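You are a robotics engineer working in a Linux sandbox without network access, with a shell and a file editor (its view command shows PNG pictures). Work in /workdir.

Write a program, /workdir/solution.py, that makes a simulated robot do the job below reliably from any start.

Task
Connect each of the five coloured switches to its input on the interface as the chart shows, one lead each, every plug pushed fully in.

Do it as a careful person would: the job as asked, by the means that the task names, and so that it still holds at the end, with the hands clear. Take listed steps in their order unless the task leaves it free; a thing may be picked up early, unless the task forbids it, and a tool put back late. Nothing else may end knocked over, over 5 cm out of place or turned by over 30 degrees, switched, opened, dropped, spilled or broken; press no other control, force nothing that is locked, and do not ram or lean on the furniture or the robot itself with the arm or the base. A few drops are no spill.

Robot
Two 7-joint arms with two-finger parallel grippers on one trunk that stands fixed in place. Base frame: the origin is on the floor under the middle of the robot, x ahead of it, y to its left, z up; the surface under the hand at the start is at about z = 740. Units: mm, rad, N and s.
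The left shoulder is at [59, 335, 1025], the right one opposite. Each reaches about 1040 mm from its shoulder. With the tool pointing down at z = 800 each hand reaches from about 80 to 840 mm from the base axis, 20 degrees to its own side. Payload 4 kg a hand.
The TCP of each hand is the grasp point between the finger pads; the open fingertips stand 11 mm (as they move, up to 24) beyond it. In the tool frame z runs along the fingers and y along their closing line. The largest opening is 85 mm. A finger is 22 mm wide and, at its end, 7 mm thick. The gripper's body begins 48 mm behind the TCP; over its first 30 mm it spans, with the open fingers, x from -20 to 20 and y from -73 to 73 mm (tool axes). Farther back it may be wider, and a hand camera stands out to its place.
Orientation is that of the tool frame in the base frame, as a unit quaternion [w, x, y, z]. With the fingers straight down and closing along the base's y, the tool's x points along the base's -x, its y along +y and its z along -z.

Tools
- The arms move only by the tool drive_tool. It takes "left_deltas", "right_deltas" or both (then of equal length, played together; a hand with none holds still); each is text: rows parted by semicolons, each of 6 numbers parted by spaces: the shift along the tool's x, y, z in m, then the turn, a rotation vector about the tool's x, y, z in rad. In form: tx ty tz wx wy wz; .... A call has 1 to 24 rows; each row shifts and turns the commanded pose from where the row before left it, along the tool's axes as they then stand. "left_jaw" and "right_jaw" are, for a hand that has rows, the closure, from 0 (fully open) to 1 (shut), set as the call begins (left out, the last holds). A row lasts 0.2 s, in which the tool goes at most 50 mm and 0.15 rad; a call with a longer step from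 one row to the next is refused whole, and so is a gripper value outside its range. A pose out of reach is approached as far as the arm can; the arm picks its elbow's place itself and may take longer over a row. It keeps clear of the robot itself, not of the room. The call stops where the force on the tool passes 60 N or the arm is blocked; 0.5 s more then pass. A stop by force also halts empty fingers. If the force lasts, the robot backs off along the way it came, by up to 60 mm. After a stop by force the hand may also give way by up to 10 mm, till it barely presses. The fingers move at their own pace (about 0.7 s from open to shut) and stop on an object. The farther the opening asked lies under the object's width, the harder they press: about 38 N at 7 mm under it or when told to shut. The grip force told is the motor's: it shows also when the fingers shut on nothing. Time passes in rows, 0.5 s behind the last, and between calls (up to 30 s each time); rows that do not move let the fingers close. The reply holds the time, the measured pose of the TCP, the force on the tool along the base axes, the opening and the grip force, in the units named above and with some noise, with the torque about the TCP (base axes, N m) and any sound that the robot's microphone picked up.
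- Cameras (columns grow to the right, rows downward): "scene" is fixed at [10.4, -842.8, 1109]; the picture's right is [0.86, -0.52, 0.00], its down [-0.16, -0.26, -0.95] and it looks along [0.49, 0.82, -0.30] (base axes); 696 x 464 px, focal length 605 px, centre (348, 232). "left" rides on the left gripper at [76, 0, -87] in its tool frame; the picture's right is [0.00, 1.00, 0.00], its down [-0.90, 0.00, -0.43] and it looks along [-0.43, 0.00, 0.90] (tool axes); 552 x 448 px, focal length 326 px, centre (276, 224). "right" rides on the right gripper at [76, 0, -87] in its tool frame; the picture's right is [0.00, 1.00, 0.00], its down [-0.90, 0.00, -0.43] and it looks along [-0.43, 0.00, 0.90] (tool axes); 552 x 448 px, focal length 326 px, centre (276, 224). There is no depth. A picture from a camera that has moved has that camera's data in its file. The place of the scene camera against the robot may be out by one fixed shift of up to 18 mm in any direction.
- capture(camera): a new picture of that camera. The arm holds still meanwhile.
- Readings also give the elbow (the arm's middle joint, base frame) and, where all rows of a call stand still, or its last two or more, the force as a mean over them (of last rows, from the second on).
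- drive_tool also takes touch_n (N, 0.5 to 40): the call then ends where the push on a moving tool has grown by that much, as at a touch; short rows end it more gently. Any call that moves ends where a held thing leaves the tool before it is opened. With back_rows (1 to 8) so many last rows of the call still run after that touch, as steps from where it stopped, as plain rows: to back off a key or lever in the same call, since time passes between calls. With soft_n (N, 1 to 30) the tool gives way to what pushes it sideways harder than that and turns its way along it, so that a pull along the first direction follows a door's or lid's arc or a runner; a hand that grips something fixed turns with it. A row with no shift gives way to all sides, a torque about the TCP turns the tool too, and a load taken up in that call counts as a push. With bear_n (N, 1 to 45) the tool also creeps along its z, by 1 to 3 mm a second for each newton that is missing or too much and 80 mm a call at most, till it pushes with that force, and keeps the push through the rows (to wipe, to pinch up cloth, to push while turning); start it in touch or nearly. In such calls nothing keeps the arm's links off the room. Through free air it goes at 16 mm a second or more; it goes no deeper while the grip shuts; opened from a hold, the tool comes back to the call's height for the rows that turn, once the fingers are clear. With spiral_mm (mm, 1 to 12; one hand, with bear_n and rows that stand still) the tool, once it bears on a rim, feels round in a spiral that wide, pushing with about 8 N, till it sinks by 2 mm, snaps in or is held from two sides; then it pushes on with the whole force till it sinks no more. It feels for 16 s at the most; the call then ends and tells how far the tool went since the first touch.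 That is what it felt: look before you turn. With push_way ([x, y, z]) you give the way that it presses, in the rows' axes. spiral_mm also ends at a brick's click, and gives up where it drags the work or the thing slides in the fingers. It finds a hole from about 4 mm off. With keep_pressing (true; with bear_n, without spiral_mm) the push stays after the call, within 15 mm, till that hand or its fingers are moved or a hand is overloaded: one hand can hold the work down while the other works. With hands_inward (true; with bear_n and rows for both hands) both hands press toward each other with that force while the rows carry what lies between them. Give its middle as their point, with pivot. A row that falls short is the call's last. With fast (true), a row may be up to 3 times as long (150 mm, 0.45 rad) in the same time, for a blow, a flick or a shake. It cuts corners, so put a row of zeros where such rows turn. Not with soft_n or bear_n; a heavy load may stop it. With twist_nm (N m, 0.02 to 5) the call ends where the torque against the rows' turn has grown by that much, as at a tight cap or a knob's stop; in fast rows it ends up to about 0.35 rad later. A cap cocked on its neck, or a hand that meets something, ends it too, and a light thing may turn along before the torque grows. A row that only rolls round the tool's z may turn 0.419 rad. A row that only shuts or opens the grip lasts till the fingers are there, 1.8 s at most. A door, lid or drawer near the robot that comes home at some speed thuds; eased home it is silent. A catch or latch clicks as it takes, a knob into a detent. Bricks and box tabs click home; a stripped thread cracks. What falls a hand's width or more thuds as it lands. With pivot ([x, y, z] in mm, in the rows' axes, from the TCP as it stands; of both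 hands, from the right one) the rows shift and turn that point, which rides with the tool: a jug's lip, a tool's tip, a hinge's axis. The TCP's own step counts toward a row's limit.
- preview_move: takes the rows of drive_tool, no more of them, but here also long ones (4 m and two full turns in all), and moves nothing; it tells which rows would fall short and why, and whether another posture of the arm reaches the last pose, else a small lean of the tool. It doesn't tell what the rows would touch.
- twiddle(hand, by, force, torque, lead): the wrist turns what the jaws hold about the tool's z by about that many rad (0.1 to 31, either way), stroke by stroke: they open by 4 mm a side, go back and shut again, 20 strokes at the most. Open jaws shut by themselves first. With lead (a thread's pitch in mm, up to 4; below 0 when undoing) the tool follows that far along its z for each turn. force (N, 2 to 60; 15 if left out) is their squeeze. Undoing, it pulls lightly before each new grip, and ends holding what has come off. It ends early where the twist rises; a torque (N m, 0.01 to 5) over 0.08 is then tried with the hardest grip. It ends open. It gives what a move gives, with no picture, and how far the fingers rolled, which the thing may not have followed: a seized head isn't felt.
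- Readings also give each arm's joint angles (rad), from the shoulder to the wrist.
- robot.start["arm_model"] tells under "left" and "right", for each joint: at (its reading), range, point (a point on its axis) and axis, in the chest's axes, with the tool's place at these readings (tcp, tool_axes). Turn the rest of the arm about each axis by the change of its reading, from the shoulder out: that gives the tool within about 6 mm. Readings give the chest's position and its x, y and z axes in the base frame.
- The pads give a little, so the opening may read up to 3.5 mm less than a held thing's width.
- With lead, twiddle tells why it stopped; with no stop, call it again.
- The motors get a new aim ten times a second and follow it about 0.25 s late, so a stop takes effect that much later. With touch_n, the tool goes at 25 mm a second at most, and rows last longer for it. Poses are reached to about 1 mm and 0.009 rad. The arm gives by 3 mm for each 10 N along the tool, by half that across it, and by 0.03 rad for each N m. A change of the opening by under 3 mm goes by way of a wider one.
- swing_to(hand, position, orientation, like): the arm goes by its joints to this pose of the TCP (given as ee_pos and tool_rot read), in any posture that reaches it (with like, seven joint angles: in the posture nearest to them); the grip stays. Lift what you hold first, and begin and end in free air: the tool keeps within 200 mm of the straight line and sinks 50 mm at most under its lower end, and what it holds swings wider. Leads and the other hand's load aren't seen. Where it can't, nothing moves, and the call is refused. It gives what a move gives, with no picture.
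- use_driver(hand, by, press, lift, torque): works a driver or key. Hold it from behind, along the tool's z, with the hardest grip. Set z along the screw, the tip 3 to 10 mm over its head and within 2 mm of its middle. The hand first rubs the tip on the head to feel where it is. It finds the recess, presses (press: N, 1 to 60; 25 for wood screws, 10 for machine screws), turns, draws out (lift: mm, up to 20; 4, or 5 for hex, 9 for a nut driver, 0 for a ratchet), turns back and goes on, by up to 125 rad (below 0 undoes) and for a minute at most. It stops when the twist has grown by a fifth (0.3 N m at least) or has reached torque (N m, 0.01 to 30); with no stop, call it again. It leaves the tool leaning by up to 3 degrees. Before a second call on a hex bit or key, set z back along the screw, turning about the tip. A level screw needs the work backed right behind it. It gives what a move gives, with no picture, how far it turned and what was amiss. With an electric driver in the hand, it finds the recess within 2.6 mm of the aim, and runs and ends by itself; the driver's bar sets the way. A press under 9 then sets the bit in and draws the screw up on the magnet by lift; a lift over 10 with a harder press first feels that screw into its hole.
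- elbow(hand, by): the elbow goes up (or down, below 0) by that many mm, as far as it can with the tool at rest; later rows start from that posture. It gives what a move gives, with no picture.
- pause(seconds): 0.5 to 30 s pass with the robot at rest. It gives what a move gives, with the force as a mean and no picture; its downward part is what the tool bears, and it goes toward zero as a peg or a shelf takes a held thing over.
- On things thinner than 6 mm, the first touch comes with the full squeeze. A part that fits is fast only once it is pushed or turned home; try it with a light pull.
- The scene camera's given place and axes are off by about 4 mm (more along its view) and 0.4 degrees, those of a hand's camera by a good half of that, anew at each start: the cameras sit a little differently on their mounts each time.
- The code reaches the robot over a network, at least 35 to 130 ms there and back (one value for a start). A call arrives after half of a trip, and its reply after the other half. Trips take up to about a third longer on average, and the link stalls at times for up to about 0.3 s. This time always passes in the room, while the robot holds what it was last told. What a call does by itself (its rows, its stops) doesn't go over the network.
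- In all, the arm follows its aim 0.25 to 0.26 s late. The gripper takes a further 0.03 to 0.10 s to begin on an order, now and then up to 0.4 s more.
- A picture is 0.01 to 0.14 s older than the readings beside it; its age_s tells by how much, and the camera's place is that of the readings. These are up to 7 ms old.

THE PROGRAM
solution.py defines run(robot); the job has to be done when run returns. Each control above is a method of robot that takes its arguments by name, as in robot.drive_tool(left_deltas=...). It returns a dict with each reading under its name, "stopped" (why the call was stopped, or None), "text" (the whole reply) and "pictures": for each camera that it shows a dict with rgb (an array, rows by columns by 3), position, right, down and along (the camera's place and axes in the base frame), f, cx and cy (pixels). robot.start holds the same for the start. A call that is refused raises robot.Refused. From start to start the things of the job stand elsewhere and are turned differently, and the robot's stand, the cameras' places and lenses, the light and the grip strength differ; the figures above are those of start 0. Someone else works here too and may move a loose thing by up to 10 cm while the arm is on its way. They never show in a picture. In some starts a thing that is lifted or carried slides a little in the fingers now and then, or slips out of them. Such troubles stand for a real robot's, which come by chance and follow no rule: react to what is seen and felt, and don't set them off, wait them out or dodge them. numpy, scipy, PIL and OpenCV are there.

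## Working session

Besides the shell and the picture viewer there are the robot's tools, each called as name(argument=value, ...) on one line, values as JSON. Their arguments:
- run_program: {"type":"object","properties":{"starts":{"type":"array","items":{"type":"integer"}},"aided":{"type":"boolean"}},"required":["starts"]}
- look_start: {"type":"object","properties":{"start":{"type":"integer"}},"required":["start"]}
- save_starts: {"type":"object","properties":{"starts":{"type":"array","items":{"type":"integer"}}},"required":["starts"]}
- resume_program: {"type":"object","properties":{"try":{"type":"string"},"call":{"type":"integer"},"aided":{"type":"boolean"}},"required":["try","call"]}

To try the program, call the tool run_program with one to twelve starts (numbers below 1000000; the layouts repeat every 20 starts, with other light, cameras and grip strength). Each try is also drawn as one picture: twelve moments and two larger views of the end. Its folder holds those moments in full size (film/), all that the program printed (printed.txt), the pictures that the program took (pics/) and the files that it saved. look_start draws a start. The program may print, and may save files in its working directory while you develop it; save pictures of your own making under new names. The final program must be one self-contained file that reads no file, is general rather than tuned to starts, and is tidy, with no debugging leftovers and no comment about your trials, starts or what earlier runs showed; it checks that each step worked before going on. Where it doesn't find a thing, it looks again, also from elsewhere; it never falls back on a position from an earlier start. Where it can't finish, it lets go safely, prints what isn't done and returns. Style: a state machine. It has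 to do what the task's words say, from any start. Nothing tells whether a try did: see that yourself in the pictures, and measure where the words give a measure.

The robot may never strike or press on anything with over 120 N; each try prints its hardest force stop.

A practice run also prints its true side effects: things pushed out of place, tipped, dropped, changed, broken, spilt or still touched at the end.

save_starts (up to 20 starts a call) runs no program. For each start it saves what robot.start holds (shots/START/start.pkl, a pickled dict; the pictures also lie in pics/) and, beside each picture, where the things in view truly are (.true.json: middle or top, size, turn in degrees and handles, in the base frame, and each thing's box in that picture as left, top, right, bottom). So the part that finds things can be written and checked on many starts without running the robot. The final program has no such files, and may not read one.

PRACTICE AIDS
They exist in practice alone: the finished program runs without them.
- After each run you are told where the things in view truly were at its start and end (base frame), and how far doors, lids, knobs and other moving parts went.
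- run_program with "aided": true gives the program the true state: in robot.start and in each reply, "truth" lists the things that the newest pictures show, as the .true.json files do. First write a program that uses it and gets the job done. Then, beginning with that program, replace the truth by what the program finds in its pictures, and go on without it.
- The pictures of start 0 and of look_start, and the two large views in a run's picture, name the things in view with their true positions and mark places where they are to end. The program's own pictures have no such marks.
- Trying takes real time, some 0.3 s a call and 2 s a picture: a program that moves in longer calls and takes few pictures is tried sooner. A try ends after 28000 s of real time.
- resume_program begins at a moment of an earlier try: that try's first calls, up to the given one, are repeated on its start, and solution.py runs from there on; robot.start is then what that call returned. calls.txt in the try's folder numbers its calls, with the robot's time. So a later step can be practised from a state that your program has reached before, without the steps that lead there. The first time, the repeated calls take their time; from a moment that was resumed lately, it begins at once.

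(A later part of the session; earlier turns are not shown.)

run_program(starts=[200,201,202,203,204,205,206,207,208,209,210,211])

```text
start 200: the program ran to its end; ended at 801 s after 467 calls; force stops 0; side effects: none; picture: runs/040_start200/film.png
truly, at the start (base frame, mm): jack lead middle [585.0, 431.0, 742.0]; jack plug middle [467.0, 446.0, 746.0], turned 82.0 degrees; jack plug middle [469.0, 406.0, 746.0], turned 57.0 degrees; jack lead middle [392.0, 330.0, 742.0]; jack plug middle [278.0, 366.0, 746.0], turned 72.0 degrees; jack plug middle [273.0, 327.0, 746.0], turned 46.0 degrees; jack lead middle [428.0, 225.0, 742.0]; jack plug middle [317.0, 226.0, 746.0], turned 74.0 degrees; jack plug middle [313.0, 187.0, 746.0], turned 61.0 degrees; jack lead middle [375.0, -255.0, 742.0]; jack lead middle [501.0, -473.0, 742.0]; jack plug middle [399.0, -411.0, 746.0], turned 58.0 degrees; jack plug middle [384.0, -448.0, 746.0], turned 33.0 degrees; white access switch middle [542.0, -190.0, 780.0], slid to -0.0 (shut 0.0, open 3.0); blue access switch middle [542.0, -105.0, 780.0], slid to -0.0 (shut 0.0, open 3.0); green access switch middle [542.0, -20.0, 780.0], slid to -0.0 (shut 0.0, open 3.0)
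truly, at the end (base frame, mm): jack lead middle [429.0, -3.0, 793.0]; jack plug middle [458.0, -20.0, 775.0], turned -128.0 degrees; jack plug middle [364.0, 60.0, 785.0], turned 180.0 degrees; jack lead middle [428.0, -57.0, 792.0]; jack plug middle [458.0, -105.0, 775.0], turned -132.0 degrees; jack plug middle [364.0, 20.0, 785.0], turned 179.0 degrees; jack lead middle [390.0, -140.0, 785.0]; jack plug middle [458.0, -190.0, 774.0], turned 1.0 degrees; jack plug middle [364.0, -20.0, 785.0], turned 179.0 degrees; jack lead middle [437.0, -10.0, 801.0]; jack plug middle [364.0, -60.0, 785.0], turned 179.0 degrees; jack plug middle [458.0, 65.0, 775.0], turned 177.0 degrees; jack lead middle [428.0, 16.0, 814.0]; jack plug middle [364.0, -100.0, 785.0], turned -180.0 degrees; jack plug middle [458.0, 150.0, 774.0], turned 108.0 degrees; red access switch middle [542.0, 150.0, 780.0], slid to -0.0 (shut 0.0, open 3.0)
truly, parts that move: white access switch slides from 0 (shut) to 3 (open) mm: -0 at the start, -0 to -0 on the way, -0 at the end; blue access switch slides from 0 (shut) to 3 (open) mm: -0 at the start, -0 to -0 on the way, -0 at the end; green access switch slides from 0 (shut) to 3 (open) mm: -0 at the start, -0 to -0 on the way, -0 at the end; yellow access switch slides from 0 (shut) to 3 (open) mm: -0 at the start, -0 to -0 on the way, -0 at the end; red access switch slides from 0 (shut) to 3 (open) mm: -0 at the start, -0 to -0 on the way, -0 at the end
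chart: {'green': 1, 'blue': 2, 'white': 3, 'yellow': 4, 'red': 5}
all five switches are connected

start 201: the program ran to its end; ended at 811 s after 458 calls; force stops 0; side effects: none; picture: runs/040_start201/film.png
truly, at the start (base frame, mm): jack lead middle [480.0, 496.0, 743.0]; jack plug middle [392.0, 577.0, 746.0], turned 56.0 degrees; jack plug middle [370.0, 544.0, 746.0], turned 55.0 degrees; jack lead middle [553.0, 465.0, 743.0]; jack plug middle [435.0, 448.0, 746.0], turned -88.0 degrees; jack plug middle [447.0, 409.0, 746.0], turned -67.0 degrees; jack lead middle [506.0, 317.0, 743.0]; jack plug middle [426.0, 303.0, 746.0], turned 44.0 degrees; jack plug middle [405.0, 269.0, 746.0], turned 19.0 degrees; jack lead middle [590.0, -248.0, 744.0]; jack plug middle [493.0, -176.0, 746.0], turned -126.0 degrees; jack plug middle [482.0, -205.0, 746.0], turned -121.0 degrees; jack lead middle [560.0, -233.0, 743.0]; jack plug middle [442.0, -254.0, 746.0], turned 106.0 degrees; jack plug middle [457.0, -292.0, 746.0], turned -68.0 degrees; red access switch middle [592.0, 250.0, 780.0], slid to -0.0 (shut 0.0, open 3.0)
truly, at the end (base frame, mm): jack lead middle [434.0, 133.0, 806.0]; jack plug middle [508.0, 80.0, 775.0], turned 163.0 degrees; jack plug middle [414.0, 160.0, 785.0], turned 177.0 degrees; jack lead middle [487.0, 70.0, 801.0]; jack plug middle [508.0, -5.0, 775.0], turned 166.0 degrees; jack plug middle [414.0, 120.0, 785.0], turned -178.0 degrees; jack lead middle [468.0, -1.0, 790.0]; jack plug middle [508.0, -90.0, 775.0], turned 161.0 degrees; jack plug middle [414.0, 80.0, 785.0], turned -180.0 degrees; jack lead middle [463.0, 117.0, 815.0]; jack plug middle [508.0, 250.0, 775.0], turned -64.0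 degrees; jack plug middle [414.0, 0.0, 785.0], turned -159.0 degrees; jack lead middle [457.0, 81.0, 806.0]; jack plug middle [414.0, 40.0, 784.0], turned 176.0 degrees; jack plug middle [508.0, 165.0, 775.0], turned 140.0 degrees; white access switch middle [592.0, -90.0, 780.0], slid to -0.0 (shut 0.0, open 3.0)
truly, parts that move: red access switch slides from 0 (shut) to 3 (open) mm: -0 at the start, -0 to -0 on the way, -0 at the end; white access switch slides from 0 (shut) to 3 (open) mm: -0 at the start, -0 to -0 on the way, -0 at the end; blue access switch slides from 0 (shut) to 3 (open) mm: -0 at the start, -0 to -0 on the way, -0 at the end; yellow access switch slides from 0 (shut) to 3 (open) mm: -0 at the start, -0 to -0 on the way, -0 at the end; green access switch slides from 0 (shut) to 3 (open) mm: -0 at the start, -0 to -0 on the way, -0 at the end
chart: {'green': 1, 'blue': 2, 'white': 3, 'yellow': 4, 'red': 5}
all five switches are connected

start 202: the program ran to its end; ended at 798 s after 450 calls; force stops 0; side effects: none; picture: runs/040_start202/film.png
truly, at the start (base frame, mm): jack lead middle [422.0, 413.0, 742.0]; jack plug middle [316.0, 467.0, 746.0], turned 62.0 degrees; jack plug middle [304.0, 429.0, 746.0], turned 37.0 degrees; jack lead middle [447.0, 325.0, 742.0]; jack plug middle [343.0, 376.0, 746.0], turned 58.0 degrees; jack plug middle [327.0, 339.0, 746.0], turned 44.0 degrees; jack lead middle [627.0, 301.0, 742.0]; jack plug middle [509.0, 282.0, 746.0], turned 93.0 degrees; jack plug middle [522.0, 244.0, 746.0], turned 74.0 degrees; jack lead middle [572.0, -303.0, 743.0]; jack plug middle [453.0, -321.0, 746.0], turned 107.0 degrees; jack plug middle [467.0, -358.0, 746.0], turned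 -110.0 degrees; jack lead middle [484.0, -337.0, 742.0]; jack plug middle [374.0, -383.0, 746.0], turned 103.0 degrees; jack plug middle [395.0, -417.0, 746.0], turned -1.0 degrees; white access switch middle [592.0, -190.0, 780.0], slid to -0.0 (shut 0.0, open 3.0)
truly, at the end (base frame, mm): jack lead middle [441.0, 41.0, 806.0]; jack plug middle [508.0, -20.0, 775.0], turned -118.0 degrees; jack plug middle [414.0, 60.0, 785.0], turned -179.0 degrees; jack lead middle [421.0, -127.0, 789.0]; jack plug middle [508.0, -190.0, 775.0], turned -2.0 degrees; jack plug middle [414.0, -20.0, 785.0], turned 168.0 degrees; jack lead middle [453.0, -26.0, 801.0]; jack plug middle [414.0, 20.0, 785.0], turned 174.0 degrees; jack plug middle [508.0, -105.0, 775.0], turned 176.0 degrees; jack lead middle [465.0, 24.0, 819.0]; jack plug middle [414.0, -100.0, 785.0], turned 170.0 degrees; jack plug middle [508.0, 150.0, 774.0], turned 150.0 degrees; jack lead middle [463.0, -17.0, 806.0]; jack plug middle [414.0, -60.0, 785.0], turned 169.0 degrees; jack plug middle [508.0, 65.0, 775.0], turned 168.0 degrees; red access switch middle [592.0, 150.0, 780.0], slid to -0.0 (shut 0.0, open 3.0)
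truly, parts that move: white access switch slides from 0 (shut) to 3 (open) mm: -0 at the start, -0 to -0 on the way, -0 at the end; green access switch slides from 0 (shut) to 3 (open) mm: -0 at the start, -0 to -0 on the way, -0 at the end; yellow access switch slides from 0 (shut) to 3 (open) mm: -0 at the start, -0 to -0 on the way, -0 at the end; blue access switch slides from 0 (shut) to 3 (open) mm: -0 at the start, -0 to -0 on the way, -0 at the end; red access switch slides from 0 (shut) to 3 (open) mm: -0 at the start, -0 to -0 on the way, -0 at the end
chart: {'green': 1, 'blue': 2, 'white': 3, 'yellow': 4, 'red': 5}
all five switches are connected

start 203: the program ran to its end; ended at 824 s after 463 calls; force stops 0; side effects: none; picture: runs/040_start203/film.png
truly, at the start (base frame, mm): jack lead middle [509.0, 561.0, 742.0]; jack plug middle [390.0, 556.0, 746.0], turned 92.0 degrees; jack plug middle [399.0, 517.0, 746.0], turned 67.0 degrees; jack lead middle [535.0, 454.0, 742.0]; jack plug middle [416.0, 442.0, 746.0], turned 95.0 degrees; jack plug middle [427.0, 403.0, 746.0], turned 70.0 degrees; jack lead middle [408.0, 338.0, 742.0]; jack plug middle [304.0, 390.0, 746.0], turned 58.0 degrees; jack plug middle [288.0, 354.0, 746.0], turned 43.0 degrees; jack lead middle [457.0, -160.0, 742.0]; jack plug middle [355.0, -98.0, 746.0], turned 78.0 degrees; jack plug middle [359.0, -138.0, 746.0], turned 75.0 degrees; jack lead middle [391.0, -271.0, 742.0]; jack plug middle [273.0, -254.0, 746.0], turned 81.0 degrees; jack plug middle [274.0, -294.0, 746.0], turned 56.0 degrees; blue access switch middle [542.0, -5.0, 780.0], slid to -0.0 (shut 0.0, open 3.0)
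truly, at the end (base frame, mm): jack lead middle [428.0, 95.0, 790.0]; jack plug middle [458.0, 80.0, 775.0], turned -130.0 degrees; jack plug middle [364.0, 160.0, 785.0], turned -180.0 degrees; jack lead middle [403.0, -25.0, 791.0]; jack plug middle [458.0, -90.0, 775.0], turned -83.0 degrees; jack plug middle [364.0, 80.0, 785.0], turned 180.0 degrees; jack lead middle [429.0, 44.0, 792.0]; jack plug middle [458.0, -5.0, 775.0], turned -152.0 degrees; jack plug middle [364.0, 120.0, 785.0], turned -179.0 degrees; jack lead middle [407.0, 85.0, 802.0]; jack plug middle [458.0, 165.0, 774.0], turned 170.0 degrees; jack plug middle [364.0, 40.0, 785.0], turned -172.0 degrees; jack lead middle [436.0, 116.0, 810.0]; jack plug middle [364.0, 0.0, 784.0], turned 179.0 degrees; jack plug middle [458.0, 250.0, 775.0], turned 134.0 degrees; white access switch middle [542.0, -90.0, 780.0], slid to -0.0 (shut 0.0, open 3.0)
truly, parts that move: blue access switch slides from 0 (shut) to 3 (open) mm: -0 at the start, -0 to -0 on the way, -0 at the end; red access switch slides from 0 (shut) to 3 (open) mm: -0 at the start, -0 to -0 on the way, -0 at the end; yellow access switch slides from 0 (shut) to 3 (open) mm: -0 at the start, -0 to -0 on the way, -0 at the end; white access switch slides from 0 (shut) to 3 (open) mm: -0 at the start, -0 to -0 on the way, -0 at the end; green access switch slides from 0 (shut) to 3 (open) mm: -0 at the start, -0 to -0 on the way, -0 at the end
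chart: {'green': 1, 'blue': 2, 'white': 3, 'yellow': 4, 'red': 5}
all five switches are connected

start 204: the program ran to its end; ended at 823 s after 455 calls; force stops 0; side effects: none; picture: runs/040_start204/film.png
truly, at the start (base frame, mm): jack lead middle [378.0, 440.0, 742.0]; jack plug middle [259.0, 433.0, 746.0], turned 93.0 degrees; jack plug middle [268.0, 394.0, 746.0], turned 67.0 degrees; jack lead middle [529.0, 333.0, 742.0]; jack plug middle [412.0, 354.0, 746.0], turned 80.0 degrees; jack plug middle [412.0, 314.0, 746.0], turned 54.0 degrees; jack lead middle [435.0, 214.0, 743.0]; jack plug middle [385.0, 181.0, 746.0], turned 41.0 degrees; jack plug middle [363.0, 147.0, 746.0], turned 22.0 degrees; jack lead middle [522.0, -266.0, 744.0]; jack plug middle [400.0, -265.0, 746.0], turned 104.0 degrees; jack plug middle [418.0, -301.0, 746.0], turned 107.0 degrees; jack lead middle [544.0, -307.0, 742.0]; jack plug middle [437.0, -360.0, 746.0], turned 116.0 degrees; jack plug middle [461.0, -393.0, 746.0], turned 90.0 degrees; white access switch middle [542.0, -190.0, 780.0], slid to -0.0 (shut 0.0, open 3.0)
truly, at the end (base frame, mm): jack lead middle [424.0, -2.0, 795.0]; jack plug middle [458.0, -20.0, 775.0], turned -144.0 degrees; jack plug middle [364.0, 60.0, 785.0], turned -180.0 degrees; jack lead middle [427.0, -61.0, 792.0]; jack plug middle [458.0, -105.0, 774.0], turned -124.0 degrees; jack plug middle [364.0, 20.0, 785.0], turned 179.0 degrees; jack lead middle [434.0, -66.0, 784.0]; jack plug middle [364.0, -20.0, 785.0], turned 177.0 degrees; jack plug middle [458.0, -190.0, 775.0], turned -172.0 degrees; jack lead middle [407.0, 16.0, 792.0]; jack plug middle [458.0, 65.0, 775.0], turned -41.0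 degrees; jack plug middle [364.0, -60.0, 785.0], turned 179.0 degrees; jack lead middle [430.0, 16.0, 814.0]; jack plug middle [364.0, -100.0, 785.0], turned 178.0 degrees; jack plug middle [458.0, 150.0, 775.0], turned 114.0 degrees; red access switch middle [542.0, 150.0, 780.0], slid to -0.0 (shut 0.0, open 3.0)
truly, parts that move: white access switch slides from 0 (shut) to 3 (open) mm: -0 at the start, -0 to -0 on the way, -0 at the end; green access switch slides from 0 (shut) to 3 (open) mm: -0 at the start, -0 to -0 on the way, -0 at the end; yellow access switch slides from 0 (shut) to 3 (open) mm: -0 at the start, -0 to -0 on the way, -0 at the end; blue access switch slides from 0 (shut) to 3 (open) mm: -0 at the start, -0 to -0 on the way, -0 at the end; red access switch slides from 0 (shut) to 3 (open) mm: -0 at the start, -0 to -0 on the way, -0 at the end
chart: {'green': 1, 'blue': 2, 'white': 3, 'yellow': 4, 'red': 5}
all five switches are connected

start 205: the program ran to its end; ended at 844 s after 452 calls; force stops 0; side effects: none; picture: runs/040_start205/film.png
truly, at the start (base frame, mm): jack lead middle [661.0, 313.0, 742.0]; jack plug middle [570.0, 391.0, 746.0], turned 49.0 degrees; jack plug middle [550.0, 356.0, 746.0], turned 34.0 degrees; jack lead middle [517.0, 319.0, 742.0]; jack plug middle [396.0, 332.0, 746.0], turned 97.0 degrees; jack plug middle [407.0, 294.0, 746.0], turned 83.0 degrees; jack lead middle [575.0, 233.0, 742.0]; jack plug middle [456.0, 230.0, 746.0], turned 91.0 degrees; jack plug middle [464.0, 190.0, 746.0], turned 65.0 degrees; jack lead middle [578.0, -313.0, 754.0]; jack plug middle [470.0, -278.0, 746.0], turned 57.0 degrees; jack plug middle [461.0, -317.0, 746.0], turned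 -86.0 degrees; jack lead middle [637.0, -393.0, 742.0]; jack plug middle [520.0, -413.0, 746.0], turned 99.0 degrees; jack plug middle [533.0, -451.0, 746.0], turned 74.0 degrees; blue access switch middle [642.0, -155.0, 780.0], slid to -0.0 (shut 0.0, open 3.0)
truly, at the end (base frame, mm): jack lead middle [493.0, -8.0, 808.0]; jack plug middle [558.0, -70.0, 775.0], turned 165.0 degrees; jack plug middle [464.0, 10.0, 785.0], turned 179.0 degrees; jack lead middle [539.0, -100.0, 794.0]; jack plug middle [558.0, -155.0, 775.0], turned -90.0 degrees; jack plug middle [464.0, -30.0, 785.0], turned 180.0 degrees; jack lead middle [525.0, -171.0, 799.0]; jack plug middle [558.0, -240.0, 775.0], turned -114.0 degrees; jack plug middle [464.0, -70.0, 785.0], turned 180.0 degrees; jack lead middle [525.0, -53.0, 804.0]; jack plug middle [464.0, -110.0, 785.0], turned -179.0 degrees; jack plug middle [558.0, 15.0, 775.0], turned 115.0 degrees; jack lead middle [523.0, -32.0, 820.0]; jack plug middle [464.0, -150.0, 785.0], turned -180.0 degrees; jack plug middle [558.0, 100.0, 775.0], turned 169.0 degrees; red access switch middle [642.0, 100.0, 780.0], slid to -0.0 (shut 0.0, open 3.0)
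truly, parts that move: blue access switch slides from 0 (shut) to 3 (open) mm: -0 at the start, -0 to -0 on the way, -0 at the end; yellow access switch slides from 0 (shut) to 3 (open) mm: -0 at the start, -0 to -0 on the way, -0 at the end; white access switch slides from 0 (shut) to 3 (open) mm: -0 at the start, -0 to -0 on the way, -0 at the end; red access switch slides from 0 (shut) to 3 (open) mm: -0 at the start, -0 to -0 on the way, -0 at the end; green access switch slides from 0 (shut) to 3 (open) mm: -0 at the start, -0 to -0 on the way, -0 at the end
chart: {'green': 1, 'blue': 2, 'white': 3, 'yellow': 4, 'red': 5}
all five switches are connected

start 206: the program ran to its end; ended at 835 s after 480 calls; force stops 0; side effects: none; picture: runs/040_start206/film.png
truly, at the start (base frame, mm): jack lead middle [564.0, 276.0, 742.0]; jack plug middle [445.0, 284.0, 746.0], turned 86.0 degrees; jack plug middle [450.0, 244.0, 746.0], turned 60.0 degrees; jack lead middle [406.0, 317.0, 742.0]; jack lead middle [515.0, 178.0, 742.0]; jack plug middle [415.0, 192.0, 746.0], turned 49.0 degrees; jack plug middle [397.0, 156.0, 746.0], turned 42.0 degrees; jack lead middle [370.0, -265.0, 742.0]; jack plug middle [261.0, -219.0, 746.0], turned 93.0 degrees; jack plug middle [273.0, -257.0, 746.0], turned 90.0 degrees; jack lead middle [564.0, -464.0, 742.0]; jack plug middle [455.0, -415.0, 746.0], turned 65.0 degrees; jack plug middle [445.0, -453.0, 746.0], turned 40.0 degrees; red access switch middle [542.0, 100.0, 780.0], slid to -0.0 (shut 0.0, open 3.0); white access switch middle [542.0, -240.0, 780.0], slid to -0.0 (shut 0.0, open 3.0); blue access switch middle [542.0, -155.0, 780.0], slid to -0.0 (shut 0.0, open 3.0)
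truly, at the end (base frame, mm): jack lead middle [406.0, -188.0, 790.0]; jack plug middle [458.0, -240.0, 775.0], turned 1.0 degrees; jack plug middle [364.0, -70.0, 785.0], turned 171.0 degrees; jack lead middle [441.0, -38.0, 796.0]; jack plug middle [458.0, -70.0, 775.0], turned -113.0 degrees; jack plug middle [364.0, 10.0, 785.0], turned 169.0 degrees; jack lead middle [442.0, -90.0, 790.0]; jack plug middle [458.0, -155.0, 775.0], turned 165.0 degrees; jack plug middle [364.0, -30.0, 785.0], turned 174.0 degrees; jack lead middle [463.0, -47.0, 797.0]; jack plug middle [364.0, -110.0, 785.0], turned 180.0 degrees; jack plug middle [458.0, 15.0, 775.0], turned -16.0 degrees; jack lead middle [431.0, -36.0, 809.0]; jack plug middle [364.0, -150.0, 785.0], turned 172.0 degrees; jack plug middle [458.0, 100.0, 775.0], turned 118.0 degrees; red access switch middle [542.0, 100.0, 780.0], slid to -0.0 (shut 0.0, open 3.0)
truly, parts that move: red access switch slides from 0 (shut) to 3 (open) mm: -0 at the start, -0 to -0 on the way, -0 at the end; white access switch slides from 0 (shut) to 3 (open) mm: -0 at the start, -0 to -0 on the way, -0 at the end; blue access switch slides from 0 (shut) to 3 (open) mm: -0 at the start, -0 to -0 on the way, -0 at the end; green access switch slides from 0 (shut) to 3 (open) mm: -0 at the start, -0 to -0 on the way, -0 at the end; yellow access switch slides from 0 (shut) to 3 (open) mm: -0 at the start, -0 to -0 on the way, -0 at the end
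chart: {'green': 1, 'blue': 2, 'white': 3, 'yellow': 4, 'red': 5}
insert: the plug did not go home
all five switches are connected

start 207: the program ran to its end; ended at 786 s after 454 calls; force stops 0; side effects: none; picture: runs/040_start207/film.png
truly, at the start (base frame, mm): jack lead middle [397.0, 525.0, 742.0]; jack plug middle [282.0, 490.0, 746.0], turned 106.0 degrees; jack plug middle [300.0, 454.0, 746.0], turned 81.0 degrees; jack lead middle [379.0, 305.0, 742.0]; jack plug middle [259.0, 302.0, 746.0], turned 88.0 degrees; jack plug middle [267.0, 263.0, 746.0], turned 62.0 degrees; jack lead middle [472.0, 315.0, 743.0]; jack plug middle [363.0, 267.0, 746.0], turned -52.0 degrees; jack plug middle [385.0, 233.0, 746.0], turned -50.0 degrees; jack lead middle [391.0, -237.0, 742.0]; jack plug middle [271.0, -249.0, 746.0], turned 103.0 degrees; jack plug middle [285.0, -287.0, 746.0], turned 83.0 degrees; jack lead middle [538.0, -318.0, 742.0]; jack plug middle [418.0, -316.0, 746.0], turned 88.0 degrees; jack plug middle [424.0, -355.0, 746.0], turned 63.0 degrees; blue access switch middle [542.0, -55.0, 780.0], slid to -0.0 (shut 0.0, open 3.0)
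truly, at the end (base frame, mm): jack lead middle [374.0, 18.0, 814.0]; jack plug middle [458.0, 30.0, 775.0], turned -25.0 degrees; jack plug middle [364.0, 110.0, 785.0], turned 170.0 degrees; jack lead middle [435.0, -5.0, 792.0]; jack plug middle [458.0, -55.0, 775.0], turned -134.0 degrees; jack plug middle [364.0, 70.0, 785.0], turned 179.0 degrees; jack lead middle [410.0, -69.0, 792.0]; jack plug middle [458.0, -140.0, 775.0], turned -103.0 degrees; jack plug middle [364.0, 30.0, 785.0], turned -179.0 degrees; jack lead middle [426.0, 62.0, 821.0]; jack plug middle [458.0, 200.0, 774.0], turned -16.0 degrees; jack plug middle [364.0, -50.0, 785.0], turned 178.0 degrees; jack lead middle [446.0, 35.0, 799.0]; jack plug middle [364.0, -10.0, 785.0], turned 178.0 degrees; jack plug middle [458.0, 115.0, 775.0], turned 115.0 degrees; white access switch middle [542.0, -140.0, 780.0], slid to -0.0 (shut 0.0, open 3.0)
truly, parts that move: blue access switch slides from 0 (shut) to 3 (open) mm: -0 at the start, -0 to -0 on the way, -0 at the end; green access switch slides from 0 (shut) to 3 (open) mm: -0 at the start, -0 to -0 on the way, -0 at the end; yellow access switch slides from 0 (shut) to 3 (open) mm: -0 at the start, -0 to -0 on the way, -0 at the end; white access switch slides from 0 (shut) to 3 (open) mm: -0 at the start, -0 to -0 on the way, -0 at the end; red access switch slides from 0 (shut) to 3 (open) mm: -0 at the start, -0 to -0 on the way, -0 at the end
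chart: {'green': 1, 'blue': 2, 'white': 3, 'yellow': 4, 'red': 5}
all five switches are connected

start 208: the program ran to its end; ended at 828 s after 469 calls; force stops 0; side effects: none; picture: runs/040_start208/film.png
truly, at the start (base frame, mm): jack lead middle [549.0, 322.0, 742.0]; jack plug middle [442.0, 374.0, 746.0], turned 64.0 degrees; jack plug middle [431.0, 335.0, 746.0], turned 38.0 degrees; jack lead middle [426.0, 174.0, 742.0]; jack plug middle [337.0, 253.0, 746.0], turned 48.0 degrees; jack plug middle [316.0, 219.0, 746.0], turned 29.0 degrees; jack lead middle [467.0, 134.0, 743.0]; jack plug middle [362.0, 168.0, 746.0], turned 53.0 degrees; jack plug middle [345.0, 132.0, 746.0], turned 42.0 degrees; jack lead middle [544.0, -453.0, 742.0]; jack plug middle [448.0, -383.0, 746.0], turned 53.0 degrees; jack plug middle [430.0, -419.0, 746.0], turned 28.0 degrees; jack lead middle [593.0, -562.0, 742.0]; jack plug middle [504.0, -482.0, 746.0], turned 47.0 degrees; jack plug middle [483.0, -516.0, 746.0], turned 22.0 degrees; red access switch middle [592.0, 50.0, 780.0], slid to -0.0 (shut 0.0, open 3.0)
truly, at the end (base frame, mm): jack lead middle [463.0, -63.0, 786.0]; jack plug middle [508.0, -120.0, 775.0], turned -135.0 degrees; jack plug middle [414.0, -40.0, 785.0], turned -180.0 degrees; jack lead middle [435.0, -124.0, 798.0]; jack plug middle [508.0, -205.0, 774.0], turned -127.0 degrees; jack plug middle [414.0, -80.0, 785.0], turned 180.0 degrees; jack lead middle [418.0, -199.0, 804.0]; jack plug middle [508.0, -290.0, 775.0], turned 161.0 degrees; jack plug middle [414.0, -120.0, 785.0], turned 177.0 degrees; jack lead middle [465.0, -86.0, 807.0]; jack plug middle [508.0, -35.0, 775.0], turned 112.0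 degrees; jack plug middle [414.0, -160.0, 785.0], turned 178.0 degrees; jack lead middle [432.0, -73.0, 811.0]; jack plug middle [414.0, -200.0, 785.0], turned 180.0 degrees; jack plug middle [508.0, 50.0, 775.0], turned 153.0 degrees; red access switch middle [592.0, 50.0, 780.0], slid to -0.0 (shut 0.0, open 3.0)
truly, parts that move: red access switch slides from 0 (shut) to 3 (open) mm: -0 at the start, -0 to -0 on the way, -0 at the end; white access switch slides from 0 (shut) to 3 (open) mm: -0 at the start, -0 to -0 on the way, -0 at the end; yellow access switch slides from 0 (shut) to 3 (open) mm: -0 at the start, -0 to -0 on the way, -0 at the end; blue access switch slides from 0 (shut) to 3 (open) mm: -0 at the start, -0 to -0 on the way, -0 at the end; green access switch slides from 0 (shut) to 3 (open) mm: -0 at the start, -0 to -0 on the way, -0 at the end
chart: {'green': 1, 'blue': 2, 'white': 3, 'yellow': 4, 'red': 5}
all five switches are connected

start 209: the program ran to its end; ended at 862 s after 476 calls; force stops 0; side effects: none; picture: runs/040_start209/film.png
truly, at the start (base frame, mm): jack lead middle [518.0, 579.0, 742.0]; jack plug middle [399.0, 566.0, 746.0], turned 96.0 degrees; jack plug middle [410.0, 527.0, 746.0], turned 70.0 degrees; jack lead middle [494.0, 330.0, 742.0]; jack plug middle [376.0, 351.0, 746.0], turned 79.0 degrees; jack plug middle [376.0, 311.0, 746.0], turned 56.0 degrees; jack lead middle [558.0, 330.0, 744.0]; jack plug middle [461.0, 287.0, 746.0], turned 91.0 degrees; jack plug middle [470.0, 248.0, 746.0], turned 84.0 degrees; jack lead middle [511.0, -225.0, 742.0]; jack plug middle [395.0, -195.0, 746.0], turned 75.0 degrees; jack plug middle [392.0, -235.0, 746.0], turned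 50.0 degrees; jack lead middle [662.0, -290.0, 742.0]; jack plug middle [545.0, -267.0, 746.0], turned 78.0 degrees; jack plug middle [544.0, -307.0, 746.0], turned 53.0 degrees; red access switch middle [642.0, 250.0, 780.0], slid to -0.0 (shut 0.0, open 3.0)
truly, at the end (base frame, mm): jack lead middle [494.0, 146.0, 809.0]; jack plug middle [558.0, 80.0, 775.0], turned -131.0 degrees; jack plug middle [464.0, 160.0, 785.0], turned -171.0 degrees; jack lead middle [541.0, 56.0, 797.0]; jack plug middle [558.0, -5.0, 775.0], turned -134.0 degrees; jack plug middle [464.0, 120.0, 785.0], turned -180.0 degrees; jack lead middle [538.0, 40.0, 811.0]; jack plug middle [464.0, 80.0, 785.0], turned 174.0 degrees; jack plug middle [558.0, -90.0, 775.0], turned 144.0 degrees; jack lead middle [533.0, 88.0, 809.0]; jack plug middle [464.0, 40.0, 785.0], turned 180.0 degrees; jack plug middle [558.0, 165.0, 774.0], turned 111.0 degrees; jack lead middle [490.0, 110.0, 815.0]; jack plug middle [464.0, 0.0, 785.0], turned 177.0 degrees; jack plug middle [558.0, 250.0, 774.0], turned 114.0 degrees; white access switch middle [642.0, -90.0, 780.0], slid to -0.0 (shut 0.0, open 3.0)
truly, parts that move: red access switch slides from 0 (shut) to 3 (open) mm: -0 at the start, -0 to -0 on the way, -0 at the end; blue access switch slides from 0 (shut) to 3 (open) mm: -0 at the start, -0 to -0 on the way, -0 at the end; yellow access switch slides from 0 (shut) to 3 (open) mm: -0 at the start, -0 to -0 on the way, -0 at the end; white access switch slides from 0 (shut) to 3 (open) mm: -0 at the start, -0 to -0 on the way, -0 at the end; green access switch slides from 0 (shut) to 3 (open) mm: -0 at the start, -0 to -0 on the way, -0 at the end
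chart: {'green': 1, 'blue': 2, 'white': 3, 'yellow': 4, 'red': 5}
all five switches are connected

start 210: the program ran to its end; ended at 821 s after 470 calls; force stops 0; side effects: none; picture: runs/040_start210/film.png
truly, at the start (base frame, mm): jack lead middle [453.0, 407.0, 742.0]; jack lead middle [531.0, 284.0, 742.0]; jack plug middle [429.0, 345.0, 746.0], turned 59.0 degrees; jack plug middle [414.0, 307.0, 746.0], turned 34.0 degrees; jack lead middle [480.0, 220.0, 755.0]; jack plug middle [364.0, 228.0, 746.0], turned 98.0 degrees; jack plug middle [372.0, 188.0, 746.0], turned 84.0 degrees; jack lead middle [447.0, -254.0, 742.0]; jack plug middle [337.0, -206.0, 746.0], turned 88.0 degrees; jack plug middle [348.0, -245.0, 746.0], turned 84.0 degrees; jack lead middle [395.0, -385.0, 742.0]; jack plug middle [279.0, -360.0, 746.0], turned 77.0 degrees; jack plug middle [277.0, -400.0, 746.0], turned 52.0 degrees; white access switch middle [542.0, -190.0, 780.0], slid to -0.0 (shut 0.0, open 3.0); blue access switch middle [542.0, -105.0, 780.0], slid to -0.0 (shut 0.0, open 3.0); red access switch middle [542.0, 150.0, 780.0], slid to -0.0 (shut 0.0, open 3.0)
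truly, at the end (base frame, mm): jack lead middle [426.0, -4.0, 790.0]; jack plug middle [458.0, -20.0, 775.0], turned -127.0 degrees; jack plug middle [364.0, 60.0, 785.0], turned 179.0 degrees; jack lead middle [426.0, -61.0, 794.0]; jack plug middle [458.0, -105.0, 775.0], turned -102.0 degrees; jack plug middle [364.0, 20.0, 784.0], turned 178.0 degrees; jack lead middle [371.0, -136.0, 784.0]; jack plug middle [458.0, -190.0, 775.0], turned -64.0 degrees; jack plug middle [364.0, -20.0, 785.0], turned 179.0 degrees; jack lead middle [435.0, 1.0, 806.0]; jack plug middle [364.0, -60.0, 785.0], turned -178.0 degrees; jack plug middle [458.0, 65.0, 775.0], turned 166.0 degrees; jack lead middle [396.0, 7.0, 814.0]; jack plug middle [364.0, -100.0, 785.0], turned -180.0 degrees; jack plug middle [458.0, 150.0, 774.0], turned 107.0 degrees; red access switch middle [542.0, 150.0, 780.0], slid to -0.0 (shut 0.0, open 3.0)
truly, parts that move: white access switch slides from 0 (shut) to 3 (open) mm: -0 at the start, -0 to -0 on the way, -0 at the end; blue access switch slides from 0 (shut) to 3 (open) mm: -0 at the start, -0 to -0 on the way, -0 at the end; red access switch slides from 0 (shut) to 3 (open) mm: -0 at the start, -0 to -0 on the way, -0 at the end; green access switch slides from 0 (shut) to 3 (open) mm: -0 at the start, -0 to -0 on the way, -0 at the end; yellow access switch slides from 0 (shut) to 3 (open) mm: -0 at the start, -0 to -0 on the way, -0 at the end
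chart: {'green': 1, 'blue': 2, 'white': 3, 'yellow': 4, 'red': 5}
all five switches are connected

start 211: the program ran to its end; ended at 839 s after 474 calls; force stops 0; side effects: none; picture: runs/040_start211/film.png
truly, at the start (base frame, mm): jack lead middle [490.0, 519.0, 742.0]; jack plug middle [372.0, 500.0, 746.0], turned 98.0 degrees; jack plug middle [385.0, 463.0, 746.0], turned 73.0 degrees; jack lead middle [497.0, 398.0, 742.0]; jack plug middle [379.0, 415.0, 746.0], turned 81.0 degrees; jack plug middle [380.0, 375.0, 746.0], turned 56.0 degrees; jack lead middle [475.0, 275.0, 742.0]; jack plug middle [365.0, 281.0, 746.0], turned 69.0 degrees; jack plug middle [358.0, 242.0, 746.0], turned 57.0 degrees; jack lead middle [576.0, -272.0, 743.0]; jack plug middle [469.0, -215.0, 746.0], turned 65.0 degrees; jack plug middle [460.0, -255.0, 746.0], turned -109.0 degrees; jack lead middle [536.0, -340.0, 743.0]; jack plug middle [423.0, -379.0, 746.0], turned 118.0 degrees; jack plug middle [442.0, -413.0, 746.0], turned 119.0 degrees; red access switch middle [592.0, 200.0, 780.0], slid to -0.0 (shut 0.0, open 3.0)
truly, at the end (base frame, mm): jack lead middle [435.0, 82.0, 804.0]; jack plug middle [508.0, 30.0, 775.0], turned 158.0 degrees; jack plug middle [414.0, 110.0, 785.0], turned 177.0 degrees; jack lead middle [493.0, 6.0, 799.0]; jack plug middle [508.0, -55.0, 775.0], turned -129.0 degrees; jack plug middle [414.0, 70.0, 785.0], turned 178.0 degrees; jack lead middle [453.0, -72.0, 793.0]; jack plug middle [508.0, -140.0, 775.0], turned -123.0 degrees; jack plug middle [414.0, 30.0, 785.0], turned 176.0 degrees; jack lead middle [457.0, 42.0, 805.0]; jack plug middle [508.0, 115.0, 775.0], turned 161.0 degrees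; jack plug middle [414.0, -10.0, 785.0], turned -178.0 degrees; jack lead middle [475.0, 65.0, 817.0]; jack plug middle [414.0, -50.0, 785.0], turned 176.0 degrees; jack plug middle [508.0, 200.0, 775.0], turned 163.0 degrees; white access switch middle [592.0, -140.0, 780.0], slid to -0.0 (shut 0.0, open 3.0)
truly, parts that move: red access switch slides from 0 (shut) to 3 (open) mm: -0 at the start, -0 to -0 on the way, -0 at the end; blue access switch slides from 0 (shut) to 3 (open) mm: -0 at the start, -0 to -0 on the way, -0 at the end; green access switch slides from 0 (shut) to 3 (open) mm: -0 at the start, -0 to -0 on the way, -0 at the end; yellow access switch slides from 0 (shut) to 3 (open) mm: -0 at the start, -0 to -0 on the way, -0 at the end; white access switch slides from 0 (shut) to 3 (open) mm: -0 at the start, -0 to -0 on the way, -0 at the end
chart: {'green': 1, 'blue': 2, 'white': 3, 'yellow': 4, 'red': 5}
all five switches are connected
```

```bash
cd /workdir && cmp solution.py tmp/final_v1.py && cmp solution.py runs/040_start206/solution.py && echo "solution.py is the file that was tried"; for r in runs/040_*; do echo "$r: $(grep -v '^chart' $r/printed.txt | tr '\n' '|')"; done; ls runs/040_start206/film | tail -4
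```

```text
solution.py is the file that was tried
runs/040_start200: all five switches are connected|
runs/040_start201: all five switches are connected|
runs/040_start202: all five switches are connected|
runs/040_start203: all five switches are connected|
runs/040_start204: all five switches are connected|
runs/040_start205: all five switches are connected|
runs/040_start206: insert: the plug did not go home|all five switches are connected|
runs/040_start207: all five switches are connected|
runs/040_start208: all five switches are connected|
runs/040_start209: all five switches are connected|
runs/040_start210: all five switches are connected|
runs/040_start211: all five switches are connected|
08_464s.png
09_641s.png
10_714s.png
11_835s.png
```

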